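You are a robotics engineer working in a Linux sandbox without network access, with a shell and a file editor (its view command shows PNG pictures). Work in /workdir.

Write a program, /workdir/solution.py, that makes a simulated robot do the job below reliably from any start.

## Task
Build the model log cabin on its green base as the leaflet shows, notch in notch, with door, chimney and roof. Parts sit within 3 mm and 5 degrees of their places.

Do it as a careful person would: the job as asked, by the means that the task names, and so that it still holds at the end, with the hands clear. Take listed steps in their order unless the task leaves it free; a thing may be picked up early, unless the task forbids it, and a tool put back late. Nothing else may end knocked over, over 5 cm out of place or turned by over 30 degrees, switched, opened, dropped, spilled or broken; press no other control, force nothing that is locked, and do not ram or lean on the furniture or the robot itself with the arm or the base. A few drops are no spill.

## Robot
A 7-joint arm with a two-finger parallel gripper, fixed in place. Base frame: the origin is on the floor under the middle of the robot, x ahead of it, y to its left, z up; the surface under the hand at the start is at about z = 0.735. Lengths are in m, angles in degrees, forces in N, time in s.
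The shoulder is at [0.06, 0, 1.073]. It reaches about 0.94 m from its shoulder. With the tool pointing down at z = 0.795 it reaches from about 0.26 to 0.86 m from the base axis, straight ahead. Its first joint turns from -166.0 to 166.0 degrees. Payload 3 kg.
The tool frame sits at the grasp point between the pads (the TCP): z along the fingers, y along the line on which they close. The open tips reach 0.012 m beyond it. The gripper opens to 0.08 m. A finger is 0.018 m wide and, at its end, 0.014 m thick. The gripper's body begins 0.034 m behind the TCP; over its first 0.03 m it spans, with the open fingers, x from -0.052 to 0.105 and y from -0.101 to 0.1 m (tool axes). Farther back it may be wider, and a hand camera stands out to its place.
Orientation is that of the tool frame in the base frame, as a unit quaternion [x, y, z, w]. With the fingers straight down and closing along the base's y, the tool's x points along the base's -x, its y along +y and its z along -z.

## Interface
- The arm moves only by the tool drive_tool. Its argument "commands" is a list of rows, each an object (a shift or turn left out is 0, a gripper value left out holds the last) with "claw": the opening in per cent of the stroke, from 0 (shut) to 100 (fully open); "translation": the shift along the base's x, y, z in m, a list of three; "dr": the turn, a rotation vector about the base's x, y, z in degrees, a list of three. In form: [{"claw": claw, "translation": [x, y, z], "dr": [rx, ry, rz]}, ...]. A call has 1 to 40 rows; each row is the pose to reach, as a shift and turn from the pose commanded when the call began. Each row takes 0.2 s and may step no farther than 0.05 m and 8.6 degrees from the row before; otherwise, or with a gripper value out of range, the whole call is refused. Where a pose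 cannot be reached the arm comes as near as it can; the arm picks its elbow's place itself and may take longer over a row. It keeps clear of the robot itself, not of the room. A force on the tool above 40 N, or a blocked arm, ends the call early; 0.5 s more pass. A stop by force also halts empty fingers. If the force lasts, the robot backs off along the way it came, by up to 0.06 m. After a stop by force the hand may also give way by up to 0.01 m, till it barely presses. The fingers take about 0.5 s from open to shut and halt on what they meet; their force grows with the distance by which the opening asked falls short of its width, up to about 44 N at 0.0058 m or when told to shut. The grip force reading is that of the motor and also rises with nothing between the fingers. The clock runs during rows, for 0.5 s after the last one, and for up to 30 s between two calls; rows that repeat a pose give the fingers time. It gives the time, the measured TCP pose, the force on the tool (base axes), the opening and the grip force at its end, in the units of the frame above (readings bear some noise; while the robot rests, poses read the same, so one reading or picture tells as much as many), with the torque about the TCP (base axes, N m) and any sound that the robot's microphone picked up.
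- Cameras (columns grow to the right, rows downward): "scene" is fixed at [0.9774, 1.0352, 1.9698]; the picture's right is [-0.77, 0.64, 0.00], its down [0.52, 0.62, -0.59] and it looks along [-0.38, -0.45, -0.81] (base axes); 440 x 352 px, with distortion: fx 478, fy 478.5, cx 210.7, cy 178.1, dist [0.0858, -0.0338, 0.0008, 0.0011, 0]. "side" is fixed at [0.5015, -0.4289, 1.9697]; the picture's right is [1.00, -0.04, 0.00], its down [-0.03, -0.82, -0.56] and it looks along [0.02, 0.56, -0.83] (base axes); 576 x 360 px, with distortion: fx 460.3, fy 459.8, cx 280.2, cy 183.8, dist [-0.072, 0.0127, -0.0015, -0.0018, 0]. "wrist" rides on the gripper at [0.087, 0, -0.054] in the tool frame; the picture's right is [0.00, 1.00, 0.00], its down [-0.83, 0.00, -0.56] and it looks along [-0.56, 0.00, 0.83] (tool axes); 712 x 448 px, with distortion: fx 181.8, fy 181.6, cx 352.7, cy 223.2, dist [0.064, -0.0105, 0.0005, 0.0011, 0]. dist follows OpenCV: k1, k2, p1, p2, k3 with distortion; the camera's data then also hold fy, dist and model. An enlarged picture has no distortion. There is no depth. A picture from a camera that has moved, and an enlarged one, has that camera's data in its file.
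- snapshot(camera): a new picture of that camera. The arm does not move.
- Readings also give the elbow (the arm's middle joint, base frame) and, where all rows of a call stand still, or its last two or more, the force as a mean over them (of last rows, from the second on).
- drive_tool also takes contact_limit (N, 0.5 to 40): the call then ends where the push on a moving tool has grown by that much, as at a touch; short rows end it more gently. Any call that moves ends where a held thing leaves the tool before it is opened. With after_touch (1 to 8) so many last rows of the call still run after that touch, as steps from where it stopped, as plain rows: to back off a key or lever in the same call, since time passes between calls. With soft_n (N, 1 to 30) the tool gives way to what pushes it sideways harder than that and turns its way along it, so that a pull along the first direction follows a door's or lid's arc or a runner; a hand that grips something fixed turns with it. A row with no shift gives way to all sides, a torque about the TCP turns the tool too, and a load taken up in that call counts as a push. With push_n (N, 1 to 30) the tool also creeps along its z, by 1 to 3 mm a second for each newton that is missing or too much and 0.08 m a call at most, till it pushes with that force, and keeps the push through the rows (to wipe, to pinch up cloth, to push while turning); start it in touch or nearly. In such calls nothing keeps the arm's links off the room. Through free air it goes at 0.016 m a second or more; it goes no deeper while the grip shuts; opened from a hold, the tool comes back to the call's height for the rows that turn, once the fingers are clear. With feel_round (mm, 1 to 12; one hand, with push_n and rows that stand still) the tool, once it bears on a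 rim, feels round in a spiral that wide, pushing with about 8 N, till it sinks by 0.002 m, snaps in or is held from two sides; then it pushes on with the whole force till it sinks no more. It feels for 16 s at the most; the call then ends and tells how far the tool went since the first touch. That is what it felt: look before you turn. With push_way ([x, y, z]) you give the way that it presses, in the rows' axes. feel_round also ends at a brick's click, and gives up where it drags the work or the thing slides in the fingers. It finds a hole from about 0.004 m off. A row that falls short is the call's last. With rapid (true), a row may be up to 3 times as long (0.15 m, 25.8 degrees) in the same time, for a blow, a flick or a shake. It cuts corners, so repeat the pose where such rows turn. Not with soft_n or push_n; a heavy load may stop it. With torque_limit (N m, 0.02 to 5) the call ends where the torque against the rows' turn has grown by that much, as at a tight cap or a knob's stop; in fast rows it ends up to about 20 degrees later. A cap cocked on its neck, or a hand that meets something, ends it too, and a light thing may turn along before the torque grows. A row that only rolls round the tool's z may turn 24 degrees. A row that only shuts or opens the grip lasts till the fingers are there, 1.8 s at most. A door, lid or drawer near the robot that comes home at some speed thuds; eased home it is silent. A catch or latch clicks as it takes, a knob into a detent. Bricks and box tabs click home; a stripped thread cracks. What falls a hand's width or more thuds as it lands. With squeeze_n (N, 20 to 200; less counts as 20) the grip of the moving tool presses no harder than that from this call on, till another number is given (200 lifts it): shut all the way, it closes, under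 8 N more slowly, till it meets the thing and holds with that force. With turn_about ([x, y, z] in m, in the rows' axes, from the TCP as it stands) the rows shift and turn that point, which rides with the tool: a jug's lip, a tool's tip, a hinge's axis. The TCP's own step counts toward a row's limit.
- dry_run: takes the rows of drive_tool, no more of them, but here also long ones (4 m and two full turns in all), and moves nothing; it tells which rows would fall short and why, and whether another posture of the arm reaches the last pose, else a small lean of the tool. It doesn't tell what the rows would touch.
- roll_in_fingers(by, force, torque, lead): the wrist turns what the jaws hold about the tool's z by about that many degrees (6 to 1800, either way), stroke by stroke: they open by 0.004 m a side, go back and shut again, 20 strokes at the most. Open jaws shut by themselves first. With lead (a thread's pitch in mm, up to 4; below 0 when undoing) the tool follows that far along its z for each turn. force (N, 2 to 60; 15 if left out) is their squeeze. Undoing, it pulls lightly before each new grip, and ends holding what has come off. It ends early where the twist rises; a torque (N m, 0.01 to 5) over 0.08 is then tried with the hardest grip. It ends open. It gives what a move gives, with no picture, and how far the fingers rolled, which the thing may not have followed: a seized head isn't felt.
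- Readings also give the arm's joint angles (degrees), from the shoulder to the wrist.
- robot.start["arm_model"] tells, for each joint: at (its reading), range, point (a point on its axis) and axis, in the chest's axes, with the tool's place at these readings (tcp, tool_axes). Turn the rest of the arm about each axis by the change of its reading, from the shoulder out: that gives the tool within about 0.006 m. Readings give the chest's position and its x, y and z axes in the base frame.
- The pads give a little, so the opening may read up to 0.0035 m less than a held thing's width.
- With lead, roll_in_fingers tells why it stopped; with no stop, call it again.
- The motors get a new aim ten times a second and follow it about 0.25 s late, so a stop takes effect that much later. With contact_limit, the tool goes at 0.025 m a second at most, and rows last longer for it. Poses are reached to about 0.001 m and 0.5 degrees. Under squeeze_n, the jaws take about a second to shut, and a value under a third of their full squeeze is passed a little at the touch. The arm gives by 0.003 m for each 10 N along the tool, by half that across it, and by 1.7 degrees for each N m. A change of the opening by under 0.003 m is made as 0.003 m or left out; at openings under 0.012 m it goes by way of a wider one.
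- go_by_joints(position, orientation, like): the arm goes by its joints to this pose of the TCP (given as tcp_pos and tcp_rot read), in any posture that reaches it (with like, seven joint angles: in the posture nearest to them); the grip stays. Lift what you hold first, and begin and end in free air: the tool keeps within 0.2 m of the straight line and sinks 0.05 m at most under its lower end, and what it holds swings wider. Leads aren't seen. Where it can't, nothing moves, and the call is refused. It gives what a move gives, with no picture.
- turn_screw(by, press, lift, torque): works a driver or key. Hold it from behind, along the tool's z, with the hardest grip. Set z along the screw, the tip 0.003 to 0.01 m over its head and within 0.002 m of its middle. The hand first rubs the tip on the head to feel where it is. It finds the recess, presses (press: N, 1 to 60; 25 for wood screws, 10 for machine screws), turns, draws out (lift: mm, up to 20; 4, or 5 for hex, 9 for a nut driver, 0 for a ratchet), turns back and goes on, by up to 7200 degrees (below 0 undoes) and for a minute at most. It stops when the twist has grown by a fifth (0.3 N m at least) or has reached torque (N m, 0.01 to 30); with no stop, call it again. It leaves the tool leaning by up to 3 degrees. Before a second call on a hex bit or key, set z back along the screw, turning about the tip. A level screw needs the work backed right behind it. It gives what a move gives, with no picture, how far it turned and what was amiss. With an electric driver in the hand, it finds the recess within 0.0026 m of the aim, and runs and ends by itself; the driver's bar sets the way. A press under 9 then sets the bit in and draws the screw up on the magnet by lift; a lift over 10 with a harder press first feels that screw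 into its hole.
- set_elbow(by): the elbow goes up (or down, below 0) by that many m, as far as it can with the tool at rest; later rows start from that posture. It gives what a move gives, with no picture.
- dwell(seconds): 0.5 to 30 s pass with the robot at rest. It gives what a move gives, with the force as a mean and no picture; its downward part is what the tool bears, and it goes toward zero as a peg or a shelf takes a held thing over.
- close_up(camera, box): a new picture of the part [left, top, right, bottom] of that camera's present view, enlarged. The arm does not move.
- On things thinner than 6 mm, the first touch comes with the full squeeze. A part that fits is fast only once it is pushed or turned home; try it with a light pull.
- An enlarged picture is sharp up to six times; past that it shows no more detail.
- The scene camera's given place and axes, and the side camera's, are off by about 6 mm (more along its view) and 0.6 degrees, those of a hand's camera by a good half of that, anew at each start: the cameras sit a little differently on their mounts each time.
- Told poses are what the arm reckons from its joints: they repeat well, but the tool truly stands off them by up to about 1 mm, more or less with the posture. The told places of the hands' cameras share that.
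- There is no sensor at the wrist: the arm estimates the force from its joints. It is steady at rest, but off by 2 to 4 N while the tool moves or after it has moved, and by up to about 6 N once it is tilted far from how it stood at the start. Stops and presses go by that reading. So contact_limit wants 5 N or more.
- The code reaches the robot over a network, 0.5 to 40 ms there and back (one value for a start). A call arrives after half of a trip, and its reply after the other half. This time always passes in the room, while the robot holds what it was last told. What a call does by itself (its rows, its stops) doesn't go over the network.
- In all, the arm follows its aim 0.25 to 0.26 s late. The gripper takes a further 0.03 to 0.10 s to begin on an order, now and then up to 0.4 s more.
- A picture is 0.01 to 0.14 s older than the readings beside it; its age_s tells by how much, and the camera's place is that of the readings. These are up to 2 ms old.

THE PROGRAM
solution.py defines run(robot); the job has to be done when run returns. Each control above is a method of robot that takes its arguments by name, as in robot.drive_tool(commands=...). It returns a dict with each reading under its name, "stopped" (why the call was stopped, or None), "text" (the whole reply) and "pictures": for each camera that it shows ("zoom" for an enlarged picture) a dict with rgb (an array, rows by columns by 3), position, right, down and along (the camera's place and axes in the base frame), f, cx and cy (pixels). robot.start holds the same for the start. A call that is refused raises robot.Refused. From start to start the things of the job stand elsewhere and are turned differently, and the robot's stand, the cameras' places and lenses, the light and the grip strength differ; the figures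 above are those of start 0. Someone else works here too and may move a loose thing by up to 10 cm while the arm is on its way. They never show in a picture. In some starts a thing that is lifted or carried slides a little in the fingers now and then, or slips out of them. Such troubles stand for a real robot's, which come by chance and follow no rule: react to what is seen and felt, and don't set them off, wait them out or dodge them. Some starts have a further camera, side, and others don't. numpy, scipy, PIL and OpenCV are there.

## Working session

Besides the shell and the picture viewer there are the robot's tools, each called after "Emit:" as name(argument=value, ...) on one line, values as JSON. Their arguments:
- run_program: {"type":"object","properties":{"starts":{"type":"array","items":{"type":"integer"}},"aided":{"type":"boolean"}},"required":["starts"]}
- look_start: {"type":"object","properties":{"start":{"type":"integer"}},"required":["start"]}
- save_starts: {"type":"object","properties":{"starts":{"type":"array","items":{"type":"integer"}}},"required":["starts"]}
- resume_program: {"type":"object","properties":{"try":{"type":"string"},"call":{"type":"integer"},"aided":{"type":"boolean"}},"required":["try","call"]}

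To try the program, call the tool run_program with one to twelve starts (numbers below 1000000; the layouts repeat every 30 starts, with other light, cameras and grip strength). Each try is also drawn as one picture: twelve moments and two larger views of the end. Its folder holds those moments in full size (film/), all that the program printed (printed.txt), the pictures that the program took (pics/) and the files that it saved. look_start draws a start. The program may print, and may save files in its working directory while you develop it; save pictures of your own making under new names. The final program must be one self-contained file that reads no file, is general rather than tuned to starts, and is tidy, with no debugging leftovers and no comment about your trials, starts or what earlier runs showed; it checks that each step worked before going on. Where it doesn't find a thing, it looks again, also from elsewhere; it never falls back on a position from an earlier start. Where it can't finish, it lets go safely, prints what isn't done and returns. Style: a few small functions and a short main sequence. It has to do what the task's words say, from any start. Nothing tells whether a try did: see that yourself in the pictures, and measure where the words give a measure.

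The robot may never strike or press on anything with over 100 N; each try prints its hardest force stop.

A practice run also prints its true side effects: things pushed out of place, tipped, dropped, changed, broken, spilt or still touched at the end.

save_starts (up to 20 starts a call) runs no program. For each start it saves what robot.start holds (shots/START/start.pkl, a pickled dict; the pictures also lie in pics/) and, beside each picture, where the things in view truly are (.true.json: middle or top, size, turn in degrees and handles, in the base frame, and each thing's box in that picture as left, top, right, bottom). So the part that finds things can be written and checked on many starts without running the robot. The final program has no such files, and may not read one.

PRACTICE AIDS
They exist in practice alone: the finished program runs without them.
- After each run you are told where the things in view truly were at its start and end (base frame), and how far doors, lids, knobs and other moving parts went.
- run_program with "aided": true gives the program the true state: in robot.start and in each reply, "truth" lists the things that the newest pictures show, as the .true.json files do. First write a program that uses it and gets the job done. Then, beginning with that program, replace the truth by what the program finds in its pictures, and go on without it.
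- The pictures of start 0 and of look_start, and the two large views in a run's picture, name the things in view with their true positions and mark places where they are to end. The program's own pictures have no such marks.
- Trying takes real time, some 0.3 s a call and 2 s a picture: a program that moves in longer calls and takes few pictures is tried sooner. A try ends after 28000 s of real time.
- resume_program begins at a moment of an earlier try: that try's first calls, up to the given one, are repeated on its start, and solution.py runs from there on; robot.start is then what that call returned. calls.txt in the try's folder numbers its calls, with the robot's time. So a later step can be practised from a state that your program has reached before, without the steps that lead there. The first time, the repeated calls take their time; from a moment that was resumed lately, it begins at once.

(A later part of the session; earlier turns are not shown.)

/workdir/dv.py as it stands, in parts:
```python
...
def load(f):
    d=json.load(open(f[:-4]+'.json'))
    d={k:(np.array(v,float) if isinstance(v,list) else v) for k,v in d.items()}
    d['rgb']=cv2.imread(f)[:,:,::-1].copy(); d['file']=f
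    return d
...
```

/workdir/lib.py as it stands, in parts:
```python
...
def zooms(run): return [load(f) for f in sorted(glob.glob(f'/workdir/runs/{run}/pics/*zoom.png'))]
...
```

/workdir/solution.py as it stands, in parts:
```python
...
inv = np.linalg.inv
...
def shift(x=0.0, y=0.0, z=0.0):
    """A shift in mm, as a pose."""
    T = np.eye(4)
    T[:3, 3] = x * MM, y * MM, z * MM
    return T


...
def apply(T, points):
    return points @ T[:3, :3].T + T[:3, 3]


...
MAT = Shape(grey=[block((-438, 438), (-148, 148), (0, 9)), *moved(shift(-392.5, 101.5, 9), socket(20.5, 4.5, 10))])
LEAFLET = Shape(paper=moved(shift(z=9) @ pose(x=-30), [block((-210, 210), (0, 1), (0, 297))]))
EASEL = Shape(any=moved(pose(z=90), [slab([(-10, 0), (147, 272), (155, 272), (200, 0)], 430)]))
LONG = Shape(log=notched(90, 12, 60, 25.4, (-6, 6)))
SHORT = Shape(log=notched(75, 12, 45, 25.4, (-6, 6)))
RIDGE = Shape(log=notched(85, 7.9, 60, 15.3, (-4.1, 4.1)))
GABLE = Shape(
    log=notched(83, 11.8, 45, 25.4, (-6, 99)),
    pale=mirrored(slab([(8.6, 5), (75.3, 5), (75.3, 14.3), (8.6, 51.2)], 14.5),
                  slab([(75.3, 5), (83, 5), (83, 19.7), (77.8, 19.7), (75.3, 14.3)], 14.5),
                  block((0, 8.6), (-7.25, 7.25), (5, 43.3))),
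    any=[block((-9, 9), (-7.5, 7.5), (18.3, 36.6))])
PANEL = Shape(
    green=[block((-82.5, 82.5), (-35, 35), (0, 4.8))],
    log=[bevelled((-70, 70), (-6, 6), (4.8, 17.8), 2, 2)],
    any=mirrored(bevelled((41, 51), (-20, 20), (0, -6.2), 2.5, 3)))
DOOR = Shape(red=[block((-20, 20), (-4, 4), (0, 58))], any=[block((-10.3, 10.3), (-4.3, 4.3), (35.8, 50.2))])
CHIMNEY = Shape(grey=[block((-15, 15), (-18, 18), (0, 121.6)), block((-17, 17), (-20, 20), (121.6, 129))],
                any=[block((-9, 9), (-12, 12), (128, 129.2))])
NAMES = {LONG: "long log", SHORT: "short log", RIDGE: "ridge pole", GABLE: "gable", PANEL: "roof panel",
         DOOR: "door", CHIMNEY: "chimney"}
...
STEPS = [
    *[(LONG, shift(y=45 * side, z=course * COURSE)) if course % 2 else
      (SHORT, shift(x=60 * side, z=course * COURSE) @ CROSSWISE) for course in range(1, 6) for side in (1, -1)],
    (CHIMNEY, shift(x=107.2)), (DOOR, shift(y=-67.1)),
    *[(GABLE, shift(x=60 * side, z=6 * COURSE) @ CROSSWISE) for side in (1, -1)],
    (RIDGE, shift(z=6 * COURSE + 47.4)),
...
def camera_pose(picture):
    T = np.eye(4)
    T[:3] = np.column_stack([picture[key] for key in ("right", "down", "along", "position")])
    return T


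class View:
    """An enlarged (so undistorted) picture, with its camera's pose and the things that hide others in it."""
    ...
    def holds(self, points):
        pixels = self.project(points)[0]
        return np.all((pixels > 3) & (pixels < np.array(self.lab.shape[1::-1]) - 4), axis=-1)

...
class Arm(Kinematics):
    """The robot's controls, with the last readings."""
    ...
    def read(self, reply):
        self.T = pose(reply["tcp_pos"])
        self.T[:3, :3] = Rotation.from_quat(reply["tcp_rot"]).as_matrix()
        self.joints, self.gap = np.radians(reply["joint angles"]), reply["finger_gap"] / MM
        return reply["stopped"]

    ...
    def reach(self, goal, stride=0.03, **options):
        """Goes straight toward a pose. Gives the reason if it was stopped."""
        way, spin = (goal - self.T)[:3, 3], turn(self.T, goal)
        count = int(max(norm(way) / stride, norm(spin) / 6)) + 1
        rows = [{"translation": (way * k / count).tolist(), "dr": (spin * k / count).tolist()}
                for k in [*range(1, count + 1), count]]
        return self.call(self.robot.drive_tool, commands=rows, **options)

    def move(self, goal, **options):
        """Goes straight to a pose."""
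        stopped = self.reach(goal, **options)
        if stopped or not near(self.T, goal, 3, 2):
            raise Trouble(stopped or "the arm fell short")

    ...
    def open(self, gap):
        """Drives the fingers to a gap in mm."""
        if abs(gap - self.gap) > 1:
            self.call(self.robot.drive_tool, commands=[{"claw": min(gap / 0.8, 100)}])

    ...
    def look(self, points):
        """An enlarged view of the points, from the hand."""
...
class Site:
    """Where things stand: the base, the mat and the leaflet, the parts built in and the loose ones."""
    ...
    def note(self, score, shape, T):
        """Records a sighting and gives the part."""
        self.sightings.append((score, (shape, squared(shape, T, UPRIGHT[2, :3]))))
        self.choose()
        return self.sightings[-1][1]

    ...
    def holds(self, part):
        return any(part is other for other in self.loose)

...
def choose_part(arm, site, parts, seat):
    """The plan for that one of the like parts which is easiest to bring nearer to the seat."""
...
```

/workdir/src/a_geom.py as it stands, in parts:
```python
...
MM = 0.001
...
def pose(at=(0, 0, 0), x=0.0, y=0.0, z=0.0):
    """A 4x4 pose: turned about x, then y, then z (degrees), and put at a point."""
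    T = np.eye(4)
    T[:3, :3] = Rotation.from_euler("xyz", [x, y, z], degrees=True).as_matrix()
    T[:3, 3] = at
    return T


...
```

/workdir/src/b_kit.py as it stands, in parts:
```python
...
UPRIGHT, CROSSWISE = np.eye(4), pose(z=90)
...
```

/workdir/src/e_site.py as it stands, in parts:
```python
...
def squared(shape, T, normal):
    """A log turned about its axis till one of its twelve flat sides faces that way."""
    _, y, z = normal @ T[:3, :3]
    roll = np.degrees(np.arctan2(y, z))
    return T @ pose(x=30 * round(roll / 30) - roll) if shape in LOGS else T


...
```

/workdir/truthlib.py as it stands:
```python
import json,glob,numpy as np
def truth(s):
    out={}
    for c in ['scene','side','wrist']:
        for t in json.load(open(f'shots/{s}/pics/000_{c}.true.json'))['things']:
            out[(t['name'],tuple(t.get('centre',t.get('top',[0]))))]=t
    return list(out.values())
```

View /workdir/tmp/ov.png

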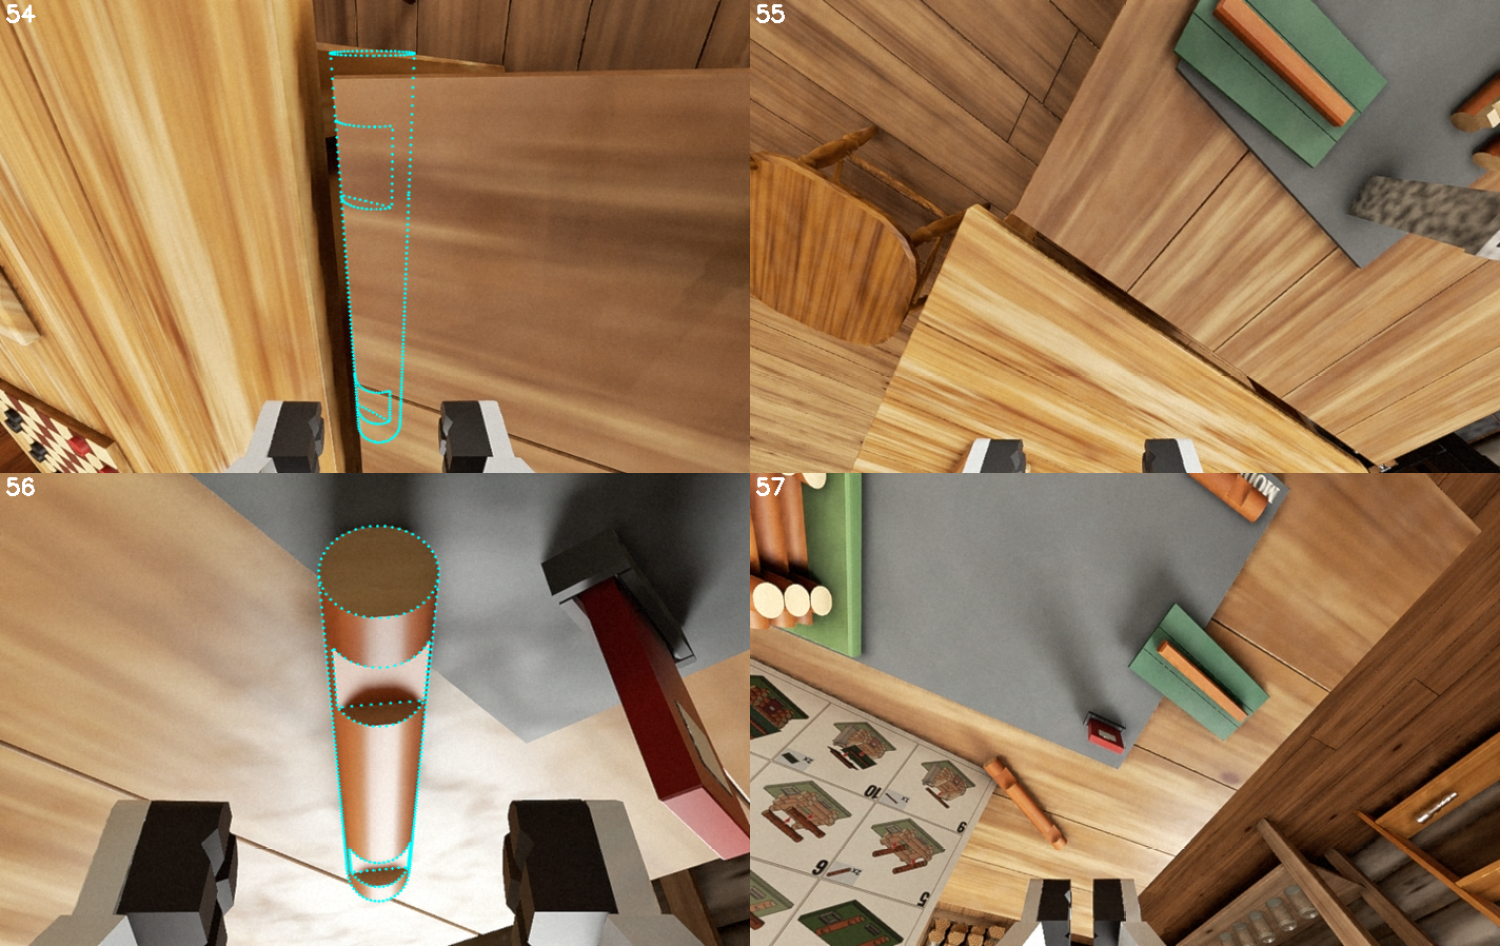

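```bash
cd /workdir && grep -n "" runs/012_start0/calls.txt | sed -n 1,3p; awk '/close_up/{n++; if(n>=56&&n<=58)print n-1, $0}' runs/012_start0/calls.txt; sed -n 238,256p runs/012_start0/calls.txt; ls runs/012_start0 runs/012_start0/film; python - <<'E'
from truthlib import truth
import numpy as np
for s in range(30):
    for t in truth(s):
        if 'log' in t['name'] or 'ridge' in t['name']:
            z=t['centre'][2]
            if abs(z-.756)>.0004 and abs(z-.752)>.0002 or abs(t['size'][2]-.024)>.001 and 'log' in t['name']: print(s,t['name'][:5],z,t['size'],end=' | ')
E
```

```text
1:1 1.5 s drive_tool
2:2 1.5 s close_up
3:3 5.7 s go_by_joints
55 246 325.4 s close_up
56 253 338.1 s close_up
57 263 350.1 s close_up
238 316.6 s go_by_joints
239 317.9 s drive_tool
240 317.9 s close_up
241 319.2 s drive_tool
242 320.1 s drive_tool
243 321.4 s drive_tool
244 323.4 s drive_tool
245 325.4 s go_by_joints
246 325.4 s close_up
247 331.1 s drive_tool
248 332.3 s go_by_joints
249 333.5 s go_by_joints
250 334.7 s go_by_joints
251 335.9 s go_by_joints
252 338.0 s drive_tool
253 338.1 s close_up
254 339.6 s drive_tool
255 341.3 s drive_tool
256 342.2 s drive_tool
runs/012_start0:
calls.txt
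film
film.png
log.pkl
pics
printed.txt
site.pkl
solution.py

runs/012_start0/film:
00_0s.png
01_24s.png
02_42s.png
03_90s.png
04_109s.png
05_136s.png
06_160s.png
07_201s.png
08_234s.png
09_293s.png
10_350s.png
11_433s.png
0 long  0.756 [0.18, 0.023, 0.023] | 0 long  0.756 [0.18, 0.023, 0.023] | 0 short 0.756 [0.15, 0.023, 0.023] | 0 short 0.756 [0.15, 0.023, 0.023] | 0 long  0.756 [0.18, 0.023, 0.023] | 0 long  0.756 [0.18, 0.023, 0.023] | 0 short 0.756 [0.15, 0.023, 0.023] | 0 short 0.756 [0.15, 0.023, 0.023] | 0 long  0.756 [0.18, 0.023, 0.023] | 0 long  0.752 [0.18, 0.023, 0.023] | 1 long  0.747 [0.18, 0.023, 0.023] | 1 long  0.756 [0.18, 0.023, 0.023] | 1 short 0.756 [0.15, 0.023, 0.023] | 1 short 0.756 [0.15, 0.023, 0.023] | 1 long  0.756 [0.18, 0.023, 0.023] | 1 long  0.756 [0.18, 0.023, 0.023] | 1 short 0.756 [0.15, 0.023, 0.023] | 1 short 0.756 [0.15, 0.023, 0.023] | 1 long  0.756 [0.18, 0.023, 0.023] | 1 long  0.756 [0.18, 0.023, 0.023] | 2 long  0.756 [0.18, 0.023, 0.023] | 2 long  0.756 [0.18, 0.023, 0.023] | 2 short 0.756 [0.15, 0.023, 0.023] | 2 short 0.756 [0.15, 0.023, 0.023] | 2 long  0.756 [0.18, 0.023, 0.023] | 2 long  0.756 [0.18, 0.023, 0.023] | 2 short 0.756 [0.15, 0.023, 0.023] | 2 short 0.756 [0.15, 0.023, 0.023] | 2 long  0.756 [0.18, 0.023, 0.023] | 2 long  0.756 [0.18, 0.023, 0.023] | 3 long  0.756 [0.18, 0.023, 0.023] | 3 long  0.756 [0.18, 0.023, 0.023] | 3 short 0.756 [0.15, 0.023, 0.023] | 3 short 0.756 [0.15, 0.023, 0.023] | 3 long  0.756 [0.18, 0.023, 0.023] | 3 long  0.756 [0.18, 0.023, 0.023] | 3 short 0.756 [0.15, 0.023, 0.023] | 3 short 0.756 [0.15, 0.023, 0.023] | 3 long  0.756 [0.18, 0.023, 0.023] | 3 long  0.756 [0.18, 0.023, 0.023] | 4 long  0.756 [0.18, 0.023, 0.023] | 4 long  0.756 [0.18, 0.023, 0.023] | 4 short 0.756 [0.15, 0.023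, 0.023] | 4 short 0.756 [0.15, 0.023, 0.023] | 4 long  0.756 [0.18, 0.023, 0.023] | 4 long  0.756 [0.18, 0.023, 0.023] | 4 short 0.756 [0.15, 0.023, 0.023] | 4 short 0.756 [0.15, 0.023, 0.023] | 4 long  0.756 [0.18, 0.023, 0.023] | 4 long  0.751 [0.18, 0.023, 0.023] | 4 toy r 0.743 [0.17, 0.015, 0.015] | 5 long  0.756 [0.18, 0.023, 0.023] | 5 long  0.756 [0.18, 0.023, 0.023] | 5 short 0.756 [0.15, 0.023, 0.023] | 5 short 0.756 [0.15, 0.023, 0.023] | 5 long  0.756 [0.18, 0.023, 0.023] | 5 long  0.756 [0.18, 0.023, 0.023] | 5 short 0.756 [0.15, 0.023, 0.023] | 5 short 0.756 [0.15, 0.023, 0.023] | 5 long  0.756 [0.18, 0.023, 0.023] | 5 long  0.751 [0.18, 0.023, 0.023] | 5 toy r 0.743 [0.17, 0.015, 0.015] | 6 long  0.747 [0.18, 0.023, 0.023] | 6 long  0.756 [0.18, 0.023, 0.023] | 6 short 0.756 [0.15, 0.023, 0.023] | 6 short 0.756 [0.15, 0.023, 0.023] | 6 long  0.756 [0.18, 0.023, 0.023] | 6 long  0.756 [0.18, 0.023, 0.023] | 6 short 0.756 [0.15, 0.023, 0.023] | 6 short 0.756 [0.15, 0.023, 0.023] | 6 long  0.756 [0.18, 0.023, 0.023] | 6 long  0.752 [0.18, 0.023, 0.023] | 7 long  0.747 [0.18, 0.023, 0.023] | 7 long  0.756 [0.18, 0.023, 0.023] | 7 short 0.756 [0.15, 0.023, 0.023] | 7 short 0.756 [0.15, 0.023, 0.023] | 7 long  0.756 [0.18, 0.023, 0.023] | 7 long  0.756 [0.18, 0.023, 0.023] | 7 short 0.756 [0.15, 0.023, 0.023] | 7 short 0.756 [0.15, 0.023, 0.023] | 7 long  0.756 [0.18, 0.023, 0.023] | 7 long  0.752 [0.18, 0.023, 0.023] | 8 long  0.756 [0.18, 0.023, 0.023] | 8 long  0.756 [0.18, 0.023, 0.023] | 8 short 0.756 [0.15, 0.023, 0.023] | 8 short 0.756 [0.15, 0.023, 0.023] | 8 long  0.756 [0.18, 0.023, 0.023] | 8 long  0.756 [0.18, 0.023, 0.023] | 8 short 0.756 [0.15, 0.023, 0.023] | 8 short 0.756 [0.15, 0.023, 0.023] | 8 long  0.747 [0.18, 0.023, 0.023] | 8 long  0.756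 [0.18, 0.023, 0.023] | 9 long  0.756 [0.18, 0.023, 0.023] | 9 long  0.756 [0.18, 0.023, 0.023] | 9 short 0.756 [0.15, 0.023, 0.023] | 9 short 0.756 [0.15, 0.023, 0.023] | 9 long  0.756 [0.18, 0.023, 0.023] | 9 long  0.756 [0.18, 0.023, 0.023] | 9 short 0.756 [0.15, 0.023, 0.023] | 9 short 0.756 [0.15, 0.023, 0.023] | 9 long  0.756 [0.18, 0.023, 0.023] | 9 long  0.751 [0.18, 0.023, 0.023] | 10 long  0.747 [0.18, 0.023, 0.023] | 10 long  0.756 [0.18, 0.023, 0.023] | 10 short 0.756 [0.15, 0.023, 0.023] | 10 short 0.756 [0.15, 0.023, 0.023] | 10 long  0.756 [0.18, 0.023, 0.023] | 10 long  0.756 [0.18, 0.023, 0.023] | 10 short 0.756 [0.15, 0.023, 0.023] | 10 short 0.756 [0.15, 0.023, 0.023] | 10 long  0.756 [0.18, 0.023, 0.023] | 10 long  0.747 [0.18, 0.023, 0.023] | 11 long  0.756 [0.18, 0.023, 0.023] | 11 long  0.756 [0.18, 0.023, 0.023] | 11 short 0.756 [0.15, 0.023, 0.023] | 11 short 0.756 [0.15, 0.023, 0.023] | 11 long  0.756 [0.18, 0.023, 0.023] | 11 long  0.756 [0.18, 0.023, 0.023] | 11 short 0.756 [0.15, 0.023, 0.023] | 11 short 0.756 [0.15, 0.023, 0.023] | 11 long  0.756 [0.18, 0.023, 0.023] | 11 long  0.751 [0.18, 0.023, 0.023] | 11 toy r 0.743 [0.17, 0.015, 0.015] | 12 long  0.747 [0.18, 0.023, 0.023] | 12 long  0.756 [0.18, 0.023, 0.023] | 12 short 0.756 [0.15, 0.023, 0.023] | 12 short 0.756 [0.15, 0.023, 0.023] | 12 long  0.756 [0.18, 0.023, 0.023] | 12 long  0.756 [0.18, 0.023, 0.023] | 12 short 0.756 [0.15, 0.023, 0.023] | 12 short 0.756 [0.15, 0.023, 0.023] | 12 long  0.756 [0.18, 0.023, 0.023] | 12 long  0.756 [0.18, 0.023, 0.023] | 12 toy r 0.743 [0.17, 0.015, 0.015] | 13 long  0.756 [0.18, 0.023, 0.023] | 13 long  0.756 [0.18, 0.023, 0.023] | 13 short 0.756 [0.15, 0.023, 0.023] | 13 short 0.756 [0.15, 0.023, 0.023] | 13 long  0.756 [0.18, 0.023, 0.023] | 13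 long  0.756 [0.18, 0.023, 0.023] | 13 short 0.756 [0.15, 0.023, 0.023] | 13 short 0.756 [0.15, 0.023, 0.023] | 13 long  0.756 [0.18, 0.023, 0.023] | 13 long  0.756 [0.18, 0.023, 0.023] | 14 long  0.756 [0.18, 0.023, 0.023] | 14 long  0.756 [0.18, 0.023, 0.023] | 14 short 0.756 [0.15, 0.023, 0.023] | 14 short 0.756 [0.15, 0.023, 0.023] | 14 long  0.756 [0.18, 0.023, 0.023] | 14 long  0.756 [0.18, 0.023, 0.023] | 14 short 0.756 [0.15, 0.023, 0.023] | 14 short 0.756 [0.15, 0.023, 0.023] | 14 long  0.756 [0.18, 0.023, 0.023] | 14 long  0.747 [0.18, 0.023, 0.023] | 15 long  0.756 [0.18, 0.023, 0.023] | 15 long  0.756 [0.18, 0.023, 0.023] | 15 short 0.756 [0.15, 0.023, 0.023] | 15 short 0.756 [0.15, 0.023, 0.023] | 15 long  0.756 [0.18, 0.023, 0.023] | 15 long  0.756 [0.18, 0.023, 0.023] | 15 short 0.756 [0.15, 0.023, 0.023] | 15 short 0.756 [0.15, 0.023, 0.023] | 15 long  0.754 [0.18, 0.023, 0.023] | 15 long  0.752 [0.18, 0.023, 0.023] | 16 long  0.747 [0.18, 0.023, 0.023] | 16 long  0.756 [0.18, 0.023, 0.023] | 16 short 0.756 [0.15, 0.023, 0.023] | 16 short 0.756 [0.15, 0.023, 0.023] | 16 long  0.756 [0.18, 0.023, 0.023] | 16 long  0.756 [0.18, 0.023, 0.023] | 16 short 0.756 [0.15, 0.023, 0.023] | 16 short 0.756 [0.15, 0.023, 0.023] | 16 long  0.756 [0.18, 0.023, 0.023] | 16 long  0.756 [0.18, 0.023, 0.023] | 16 toy r 0.743 [0.17, 0.015, 0.015] | 17 long  0.756 [0.18, 0.023, 0.023] | 17 long  0.756 [0.18, 0.023, 0.023] | 17 short 0.756 [0.15, 0.023, 0.023] | 17 short 0.756 [0.15, 0.023, 0.023] | 17 long  0.756 [0.18, 0.023, 0.023] | 17 long  0.756 [0.18, 0.023, 0.023] | 17 short 0.756 [0.15, 0.023, 0.023] | 17 short 0.756 [0.15, 0.023, 0.023] | 17 long  0.756 [0.18, 0.023, 0.023] | 17 long  0.756 [0.18, 0.023, 0.023] | 18 long  0.756 [0.18, 0.023, 0.023] | 18 long  0.756 [0.18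, 0.023, 0.023] | 18 short 0.756 [0.15, 0.023, 0.023] | 18 short 0.756 [0.15, 0.023, 0.023] | 18 long  0.756 [0.18, 0.023, 0.023] | 18 long  0.756 [0.18, 0.023, 0.023] | 18 short 0.756 [0.15, 0.023, 0.023] | 18 short 0.756 [0.15, 0.023, 0.023] | 18 long  0.756 [0.18, 0.023, 0.023] | 18 long  0.752 [0.18, 0.023, 0.023] | 19 long  0.747 [0.18, 0.023, 0.023] | 19 long  0.756 [0.18, 0.023, 0.023] | 19 short 0.756 [0.15, 0.023, 0.023] | 19 short 0.756 [0.15, 0.023, 0.023] | 19 long  0.756 [0.18, 0.023, 0.023] | 19 long  0.756 [0.18, 0.023, 0.023] | 19 short 0.756 [0.15, 0.023, 0.023] | 19 short 0.756 [0.15, 0.023, 0.023] | 19 long  0.756 [0.18, 0.023, 0.023] | 19 long  0.751 [0.18, 0.023, 0.023] | 20 long  0.747 [0.18, 0.023, 0.023] | 20 long  0.756 [0.18, 0.023, 0.023] | 20 short 0.756 [0.15, 0.023, 0.023] | 20 short 0.756 [0.15, 0.023, 0.023] | 20 long  0.756 [0.18, 0.023, 0.023] | 20 long  0.756 [0.18, 0.023, 0.023] | 20 short 0.756 [0.15, 0.023, 0.023] | 20 short 0.756 [0.15, 0.023, 0.023] | 20 long  0.756 [0.18, 0.023, 0.023] | 20 long  0.756 [0.18, 0.023, 0.023] | 21 long  0.747 [0.18, 0.023, 0.023] | 21 long  0.756 [0.18, 0.023, 0.023] | 21 short 0.756 [0.15, 0.023, 0.023] | 21 short 0.756 [0.15, 0.023, 0.023] | 21 long  0.756 [0.18, 0.023, 0.023] | 21 long  0.756 [0.18, 0.023, 0.023] | 21 short 0.756 [0.15, 0.023, 0.023] | 21 short 0.756 [0.15, 0.023, 0.023] | 21 long  0.756 [0.18, 0.023, 0.023] | 21 long  0.747 [0.18, 0.023, 0.023] | 22 long  0.756 [0.18, 0.023, 0.023] | 22 long  0.756 [0.18, 0.023, 0.023] | 22 short 0.756 [0.15, 0.023, 0.023] | 22 short 0.756 [0.15, 0.023, 0.023] | 22 long  0.756 [0.18, 0.023, 0.023] | 22 long  0.756 [0.18, 0.023, 0.023] | 22 short 0.756 [0.15, 0.023, 0.023] | 22 short 0.756 [0.15, 0.023, 0.023] | 22 long  0.756 [0.18, 0.023, 0.023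] | 22 long  0.747 [0.18, 0.023, 0.023] | 23 long  0.756 [0.18, 0.023, 0.023] | 23 long  0.756 [0.18, 0.023, 0.023] | 23 short 0.756 [0.15, 0.023, 0.023] | 23 short 0.756 [0.15, 0.023, 0.023] | 23 long  0.756 [0.18, 0.023, 0.023] | 23 long  0.756 [0.18, 0.023, 0.023] | 23 short 0.756 [0.15, 0.023, 0.023] | 23 short 0.756 [0.15, 0.023, 0.023] | 23 long  0.756 [0.18, 0.023, 0.023] | 23 long  0.747 [0.18, 0.023, 0.023] | 23 toy r 0.743 [0.17, 0.015, 0.015] | 24 long  0.756 [0.18, 0.023, 0.023] | 24 long  0.756 [0.18, 0.023, 0.023] | 24 short 0.756 [0.15, 0.023, 0.023] | 24 short 0.756 [0.15, 0.023, 0.023] | 24 long  0.756 [0.18, 0.023, 0.023] | 24 long  0.756 [0.18, 0.023, 0.023] | 24 short 0.756 [0.15, 0.023, 0.023] | 24 short 0.756 [0.15, 0.023, 0.023] | 24 long  0.756 [0.18, 0.023, 0.023] | 24 long  0.752 [0.18, 0.023, 0.023] | 25 long  0.747 [0.18, 0.023, 0.023] | 25 long  0.756 [0.18, 0.023, 0.023] | 25 short 0.756 [0.15, 0.023, 0.023] | 25 short 0.756 [0.15, 0.023, 0.023] | 25 long  0.756 [0.18, 0.023, 0.023] | 25 long  0.756 [0.18, 0.023, 0.023] | 25 short 0.756 [0.15, 0.023, 0.023] | 25 short 0.756 [0.15, 0.023, 0.023] | 25 long  0.756 [0.18, 0.023, 0.023] | 25 long  0.752 [0.18, 0.023, 0.023] | 26 long  0.756 [0.18, 0.023, 0.023] | 26 long  0.756 [0.18, 0.023, 0.023] | 26 short 0.756 [0.15, 0.023, 0.023] | 26 short 0.756 [0.15, 0.023, 0.023] | 26 long  0.756 [0.18, 0.023, 0.023] | 26 long  0.756 [0.18, 0.023, 0.023] | 26 short 0.756 [0.15, 0.023, 0.023] | 26 short 0.756 [0.15, 0.023, 0.023] | 26 long  0.756 [0.18, 0.023, 0.023] | 26 long  0.747 [0.18, 0.023, 0.023] | 27 long  0.756 [0.18, 0.023, 0.023] | 27 long  0.756 [0.18, 0.023, 0.023] | 27 short 0.756 [0.15, 0.023, 0.023] | 27 short 0.756 [0.15, 0.023, 0.023] | 27 long  0.756 [0.18, 0.023, 0.023] | 27 long  0.756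 [0.18, 0.023, 0.023] | 27 short 0.756 [0.15, 0.023, 0.023] | 27 short 0.756 [0.15, 0.023, 0.023] | 27 long  0.756 [0.18, 0.023, 0.023] | 27 long  0.747 [0.18, 0.023, 0.023] | 28 long  0.756 [0.18, 0.023, 0.023] | 28 long  0.756 [0.18, 0.023, 0.023] | 28 short 0.756 [0.15, 0.023, 0.023] | 28 short 0.756 [0.15, 0.023, 0.023] | 28 long  0.756 [0.18, 0.023, 0.023] | 28 long  0.756 [0.18, 0.023, 0.023] | 28 short 0.756 [0.15, 0.023, 0.023] | 28 short 0.756 [0.15, 0.023, 0.023] | 28 long  0.756 [0.18, 0.023, 0.023] | 28 long  0.756 [0.18, 0.023, 0.023] | 28 toy r 0.743 [0.17, 0.015, 0.015] | 29 long  0.747 [0.18, 0.023, 0.023] | 29 long  0.756 [0.18, 0.023, 0.023] | 29 short 0.756 [0.15, 0.023, 0.023] | 29 short 0.756 [0.15, 0.023, 0.023] | 29 long  0.756 [0.18, 0.023, 0.023] | 29 long  0.756 [0.18, 0.023, 0.023] | 29 short 0.756 [0.15, 0.023, 0.023] | 29 short 0.756 [0.15, 0.023, 0.023] | 29 long  0.756 [0.18, 0.023, 0.023] | 29 long  0.747 [0.18, 0.023, 0.023] | 
```

```bash
cd /workdir && cat > src/z_debug.py <<'E'


import pickle as _pickle
_S = {"n": 0, "log": [], "calls": 0, "snaps": []}
_np = np.set_printoptions(suppress=True, linewidth=200)
_KEY = {globals()[k]: k for k in "BASE MAT LEAFLET EASEL LONG SHORT RIDGE GABLE PANEL DOOR CHIMNEY".split()}


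def _show(T):
    import warnings
    warnings.simplefilter("ignore")
    return np.r_[T[:3, 3] * 1e3, Rotation.from_matrix(T[:3, :3]).as_euler("xyz", degrees=True)].round(1)


def _say(*words):
    with open("log.txt", "a") as f:
        print(f"c{_S['calls']}", *words, file=f)


def log(tag, shape, score, T, view=None, extra=None, site=None):
    if site:
        _S["B"] = site.base
        for sc, part in site.sightings:
            if site.holds(part):
                _say("   ", NAMES[part[0]], round(sc, 2), _show(inv(site.base) @ part[1]))
    B = np.eye(4) if site or "B" not in _S else _S["B"]
    _say(tag, NAMES.get(shape, ""), round(score, 2) if isinstance(score, float) else str(score)[:40], _show(inv(B) @ T),
         "" if extra is None else _show(extra), "" if view is None else f"pic{view.number}")
    if view is not None:
        _S["log"].append((tag, _KEY[shape], T, view.number, view.T))
        _pickle.dump(_S["log"], open("log.pkl", "wb"))


_init, _print, _persist, _run = View.__init__, print, persist, run


def print(*a, **k):
    if "file" not in k:
        _say(*a)
    _print(*a, **k)


def _counted(self, *a, **k):
    _init(self, *a, **k)
    self.number = _S["n"]
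    _S["n"] += 1


View.__init__ = _counted


def persist(arm, site, step, what):
    _S["snaps"].append(dict(calls=_S["calls"], what=what, base=site.base, mount=arm.mount, eye=arm.eye, built=len(site.built),
                            lens={k: v for k, v in arm.lens.items() if k != "rgb"}, size=arm.lens["rgb"].shape,
                            start={k: arm.robot.start[k] for k in ("arm_model", "chest position") if k in arm.robot.start},
                            T=arm.T, joints=arm.joints, gap=arm.gap,
                            fixtures=[(_KEY[s], T) for s, T in site.fixtures],
                            loose=[(sc, _KEY[p[0]], p[1]) for sc, p in site.sightings if site.holds(p)]))
    _pickle.dump(_S["snaps"], open("snaps.pkl", "wb"))
    _persist(arm, site, step, what)


class _Robot:
    def __init__(self, robot):
        self._r, self.start, self.Refused = robot, robot.start, robot.Refused

    def __getattr__(self, name):
        def call(**k):
            _S["calls"] += 1
            reply = getattr(self._r, name)(**k)
            if reply.get("stopped") or "sound" in reply["text"].lower():
                _say("  !", name, str(reply.get("stopped"))[:70], reply.get("contact_force"), reply.get("finger_gap"),
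                     [line[:80] for line in reply["text"].splitlines() if "sound" in line.lower()])
            return reply
        return call


def _restore(robot, snap):
    robot.start = dict(robot.start, **snap["start"], pictures={"wrist": dict(snap["lens"], rgb=np.zeros(snap["size"]))})
    arm = Arm(robot)
    arm.eye, arm.mount = snap["eye"], snap["mount"]
    site = Site(snap["base"])
    site.fixtures, site.built = [(globals()[k], T) for k, T in snap["fixtures"]], STEPS[:snap["built"]]
    for sc, k, T in snap["loose"]:
        site.note(sc, globals()[k], T)
    _S["B"], _S["calls"] = site.base, snap["calls"]
    return arm, site


def run(robot):
    _run(_Robot(robot))
E
cat > mkres.py <<'E'
# mkres.py RUN CALLS [exp.py]: solution.py that resumes at the snapshot taken at that call; no CALLS lists them
import sys,pickle,glob,base64
run=sys.argv[1]; snaps=pickle.load(open(f'runs/{run}/snaps.pkl','rb'))
if len(sys.argv)==2: print([(s['calls'],s['built']) for s in snaps if s['what']=='make room']); sys.exit()
snap=[s for s in snaps if s['calls']<=int(sys.argv[2])][-1]
src=''.join(open(f).read() for f in sorted(glob.glob('src/*.py')))
src+=f'\n\nimport base64\n_SNAP=_pickle.loads(base64.b64decode({base64.b64encode(pickle.dumps(snap))!r}))\n'
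src+=open(sys.argv[3]).read() if len(sys.argv)>3 else '''
def run(robot):
    arm, site = _restore(_Robot(robot), _SNAP)
    build(arm, site)
'''
open('solution.py','w').write(src); print(snap['calls'],snap['built'])
E
python - <<'E'
exec(open('lib.py').read())
B,fx,lo=pickle.load(open('runs/012_start0/site.pkl','rb')); L=pickle.load(open('runs/012_start0/log.pkl','rb')); st=start(0)
class R: pass
r=R(); r.start=st; arm=Arm(r)
p=zooms('012_start0')[56]; VT=[l for l in L if l[3]==56][0]
snap=dict(calls=253,what='',base=B,mount=inv(camera_pose(p))@VT[4],eye=arm.eye,built=9,lens={k:v for k,v in arm.lens.items() if k!='rgb'},size=arm.lens['rgb'].shape,start={k:st[k] for k in('arm_model','chest position')},fixtures=fx,loose=[(1,'LONG',VT[2])])
pickle.dump([snap],open('runs/012_start0/snaps.pkl','wb'))
E
cat > exp.py <<'E'
def run(robot):
    arm, site = _restore(_Robot(robot), _SNAP)
    part = site.loose[0]
    def rep(tag):
        r = arm.robot.dwell(seconds=0.5); arm.read(r)
        v = arm.look(apply(part[1], LONG.corners))
        print(tag, _show(inv(part[1]) @ arm.T), r["contact_force"], r["moment"], r["finger_gap"], r["grasp_force"])
    plan = choose_part(arm, site, [part], STEPS[9][1])
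    print(_show(plan.grip), _show(inv(part[1]) @ plan.tool))
    arm.move(plan.tool @ shift(z=-25)); arm.move(plan.tool, contact_limit=8); rep("at")
    arm.open(0); rep("shut")
    for k in range(3):
        print(arm.reach(shift(z=6) @ arm.T)); rep("up")
E
python mkres.py 012_start0 253 exp.py
```

```text
253 9
```

Emit:
resume_program(try="012_start0", call=253, aided=true)

```text
start 0: the program crashed; ended at 341 s after 2 calls; force stops 0; side effects: cabin door is still touched; picture: runs/013_start0/film.png
truly, at the start (base frame, m): model cabin base middle [0.541, 0.418, 0.759], turned -45.0 degrees; long toy log middle [0.25, 0.469, 0.756], turned -45.0 degrees; long toy log middle [0.285, 0.504, 0.756], turned -45.0 degrees; short toy log middle [0.589, 0.13, 0.756], turned -45.0 degrees; short toy log middle [0.624, 0.165, 0.756], turned -45.0 degrees; long toy log middle [0.32, 0.54, 0.756], turned -45.0 degrees; long toy log middle [0.356, 0.575, 0.756], turned -45.0 degrees; short toy log middle [0.66, 0.2, 0.756], turned -45.0 degrees; short toy log middle [0.695, 0.236, 0.756], turned -45.0 degrees; long toy log middle [0.391, 0.61, 0.756], turned -45.0 degrees; long toy log middle [0.348, 0.802, 0.752], turned -80.0 degrees; toy gable middle [0.73, 0.271, 0.775], turned -45.0 degrees; toy roof panel middle [0.177, 0.723, 0.752], turned 125.0 degrees; toy gable middle [0.766, 0.306, 0.775], turned -45.0 degrees; toy roof panel middle [0.725, 0.05, 0.756], turned -128.0 degrees; toy ridge pole middle [0.426, 0.306, 0.752], turned -45.0 degrees
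truly, at the end (base frame, m): model cabin base middle [0.54, 0.418, 0.759], turned -45.0 degrees; long toy log middle [0.499, 0.397, 0.774], turned -45.0 degrees; long toy log middle [0.499, 0.396, 0.799], turned -45.0 degrees; short toy log middle [0.573, 0.386, 0.787], turned -135.0 degrees; short toy log middle [0.488, 0.471, 0.787], turned -135.0 degrees; long toy log middle [0.563, 0.46, 0.823], turned -45.0 degrees; long toy log middle [0.563, 0.46, 0.774], turned -45.0 degrees; short toy log middle [0.488, 0.471, 0.811], turned -135.0 degrees; short toy log middle [0.573, 0.386, 0.811], turned -135.0 degrees; long toy log middle [0.563, 0.46, 0.799], turned -45.0 degrees; long toy log middle [0.348, 0.802, 0.752], turned -80.0 degrees; toy gable middle [0.73, 0.271, 0.776], turned -45.0 degrees; toy roof panel middle [0.177, 0.723, 0.752], turned 125.0 degrees; toy gable middle [0.766, 0.306, 0.776], turned -45.0 degrees; toy roof panel middle [0.725, 0.05, 0.756], turned -128.0 degrees; toy ridge pole middle [0.177, 0.536, 0.752], turned -45.0 degrees
[-83.   0.   4. 180.   0. 180.] [ -83.    0.    4. -180.    0. -180.]
Traceback (most recent call last):
  File "solution.py", line 1348, in run
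    arm.move(plan.tool @ shift(z=-25)); arm.move(plan.tool, contact_limit=8); rep("at")
                                        ~~~~~~~~^^^^^^^^^^^^^^^^^^^^^^^^^^^^
  File "solution.py", line 593, in move
    raise Trouble(stopped or "the arm fell short")
<run_path>.Trouble: stopped in row 2: the force on the tool changed by as much as was asked; the commanded pose now lies on the row's line, as far along as the tool got
```

```bash
cd /workdir && python - <<'E'
s=open('exp.py').read()
a=s.index("    plan = choose"); b=s.index("    arm.open(0)")
s=s[:a]+'''    tool = squared(LONG, part[1], UPRIGHT[2, :3]) @ pose(np.array([-85.1, 0, 7.7]) * MM, 180, 15, 180)
    print(_show(inv(site.base) @ tool))
    arm.move(tool @ shift(z=-25)); arm.move(tool, contact_limit=8); rep("at")
'''+s[b:]
open('exp.py','w').write(s)
E
python mkres.py 012_start0 253 exp.py
```

```text
253 9
```

Emit:
resume_program(try="012_start0", call=253, aided=true)

```text
start 0: the program ran to its end; ended at 350 s after 16 calls; force stops 0; side effects: cabin long5 is still touched; picture: runs/014_start0/film.png
truly, at the start (base frame, m): model cabin base middle [0.541, 0.418, 0.759], turned -45.0 degrees; long toy log middle [0.25, 0.469, 0.756], turned -45.0 degrees; long toy log middle [0.285, 0.504, 0.756], turned -45.0 degrees; short toy log middle [0.589, 0.13, 0.756], turned -45.0 degrees; short toy log middle [0.624, 0.165, 0.756], turned -45.0 degrees; long toy log middle [0.32, 0.54, 0.756], turned -45.0 degrees; long toy log middle [0.356, 0.575, 0.756], turned -45.0 degrees; short toy log middle [0.66, 0.2, 0.756], turned -45.0 degrees; short toy log middle [0.695, 0.236, 0.756], turned -45.0 degrees; long toy log middle [0.391, 0.61, 0.756], turned -45.0 degrees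; long toy log middle [0.348, 0.802, 0.752], turned -80.0 degrees; toy gable middle [0.73, 0.271, 0.775], turned -45.0 degrees; toy roof panel middle [0.177, 0.723, 0.752], turned 125.0 degrees; toy gable middle [0.766, 0.306, 0.775], turned -45.0 degrees; toy roof panel middle [0.725, 0.05, 0.756], turned -128.0 degrees; toy ridge pole middle [0.426, 0.306, 0.752], turned -45.0 degrees
truly, at the end (base frame, m): model cabin base middle [0.54, 0.418, 0.759], turned -45.0 degrees; long toy log middle [0.499, 0.397, 0.774], turned -45.0 degrees; long toy log middle [0.499, 0.396, 0.799], turned -45.0 degrees; short toy log middle [0.573, 0.386, 0.787], turned -135.0 degrees; short toy log middle [0.488, 0.471, 0.787], turned -135.0 degrees; long toy log middle [0.563, 0.46, 0.823], turned -45.0 degrees; long toy log middle [0.563, 0.46, 0.774], turned -45.0 degrees; short toy log middle [0.488, 0.471, 0.811], turned -135.0 degrees; short toy log middle [0.573, 0.386, 0.811], turned -135.0 degrees; long toy log middle [0.563, 0.46, 0.799], turned -45.0 degrees; long toy log middle [0.349, 0.802, 0.769], turned -80.0 degrees; toy gable middle [0.73, 0.271, 0.776], turned -45.0 degrees; toy roof panel middle [0.177, 0.723, 0.752], turned 125.0 degrees; toy gable middle [0.766, 0.306, 0.776], turned -45.0 degrees; toy roof panel middle [0.725, 0.05, 0.756], turned -128.0 degrees; toy ridge pole middle [0.177, 0.536, 0.752], turned -45.0 degrees
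[-324.5   86.5    1.8  180.    11.9  -35.4]
at [-85.3   0.4   7.9 179.8  15.3 179.9] [2.2, 0.9, 3.5] [0.0, 0.19, 0.01] 0.0384 0.1
shut [-85.5   0.1   7.9 179.9  15.  180. ] [3.1, 0.9, 3.8] [-0.03, 0.17, 0.05] 0.022 43.7
None
up [-85.7  -0.1  13.1 179.9  15.  180. ] [1.5, 0.5, 1.0] [-0.07, 0.08, -0.16] 0.022 44.1
None
up [-86.   -0.2  19.4 179.9  15.  180. ] [1.7, 1.0, -0.1] [-0.1, -0.09, -0.18] 0.022 43.9
None
up [-86.4  -0.2  25.7 179.9  15.  180. ] [2.4, 0.8, -0.6] [-0.1, 0.16, -0.23] 0.022 44.0
```

```bash
cd /workdir && python - <<'E'
s=open('exp.py').read()
s=s.replace("    print(_show(inv(site.base) @ tool))\n","    tool = site.base @ pose(np.array([-324.1, 87.2, 1.8]) * MM, 173.9, 11.8, -37)\n")
s=s[:s.index("    for k in range(3)")]+'''    for k in range(3):
        print(arm.reach(shift(z=40) @ arm.T)); rep("up")
'''
open('exp.py','w').write(s)
E
python mkres.py 012_start0 253 exp.py
```

```text
253 9
```

Emit:
resume_program(try="012_start0", call=253, aided=true)

```text
start 0: the program ran to its end; ended at 350 s after 16 calls; force stops 0; side effects: cabin long5 is still touched; picture: runs/015_start0/film.png
truly, at the start (base frame, m): model cabin base middle [0.541, 0.418, 0.759], turned -45.0 degrees; long toy log middle [0.25, 0.469, 0.756], turned -45.0 degrees; long toy log middle [0.285, 0.504, 0.756], turned -45.0 degrees; short toy log middle [0.589, 0.13, 0.756], turned -45.0 degrees; short toy log middle [0.624, 0.165, 0.756], turned -45.0 degrees; long toy log middle [0.32, 0.54, 0.756], turned -45.0 degrees; long toy log middle [0.356, 0.575, 0.756], turned -45.0 degrees; short toy log middle [0.66, 0.2, 0.756], turned -45.0 degrees; short toy log middle [0.695, 0.236, 0.756], turned -45.0 degrees; long toy log middle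 [0.391, 0.61, 0.756], turned -45.0 degrees; long toy log middle [0.348, 0.802, 0.752], turned -80.0 degrees; toy gable middle [0.73, 0.271, 0.775], turned -45.0 degrees; toy roof panel middle [0.177, 0.723, 0.752], turned 125.0 degrees; toy gable middle [0.766, 0.306, 0.775], turned -45.0 degrees; toy roof panel middle [0.725, 0.05, 0.756], turned -128.0 degrees; toy ridge pole middle [0.426, 0.306, 0.752], turned -45.0 degrees
truly, at the end (base frame, m): model cabin base middle [0.54, 0.418, 0.759], turned -45.0 degrees; long toy log middle [0.499, 0.397, 0.774], turned -45.0 degrees; long toy log middle [0.499, 0.396, 0.799], turned -45.0 degrees; short toy log middle [0.573, 0.386, 0.787], turned -135.0 degrees; short toy log middle [0.488, 0.471, 0.787], turned -135.0 degrees; long toy log middle [0.563, 0.46, 0.823], turned -45.0 degrees; long toy log middle [0.563, 0.46, 0.774], turned -45.0 degrees; short toy log middle [0.488, 0.471, 0.811], turned -135.0 degrees; short toy log middle [0.573, 0.386, 0.811], turned -135.0 degrees; long toy log middle [0.563, 0.46, 0.799], turned -45.0 degrees; long toy log middle [0.349, 0.802, 0.872], turned -80.0 degrees; toy gable middle [0.73, 0.271, 0.775], turned -45.0 degrees; toy roof panel middle [0.177, 0.723, 0.752], turned 125.0 degrees; toy gable middle [0.766, 0.306, 0.775], turned -45.0 degrees; toy roof panel middle [0.725, 0.05, 0.756], turned -128.0 degrees; toy ridge pole middle [0.177, 0.536, 0.752], turned -45.0 degrees
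at [-84.9  -0.9   7.5 173.6  14.7 178.3] [2.2, 0.9, 1.4] [0.04, 0.1, -0.01] 0.0384 0.1
shut [-84.9  -0.9   7.5 173.6  14.7 178.3] [2.2, 1.0, 1.5] [0.01, 0.1, -0.01] 0.0224 43.6
None
up [-87.   -0.4  47.3 173.6  14.7 178.3] [-0.7, 0.8, 1.0] [-0.09, -0.19, -0.04] 0.0224 44.0
None
up [-89.3  -0.7  86.8 173.6  14.7 178.4] [-0.3, 2.5, -0.1] [-0.19, -0.14, -0.02] 0.022 43.8
None
up [-91.7  -1.2 127.5 173.6  14.7 178.4] [0.8, 0.9, 0.2] [-0.06, 0.09, -0.17] 0.022 43.9
```

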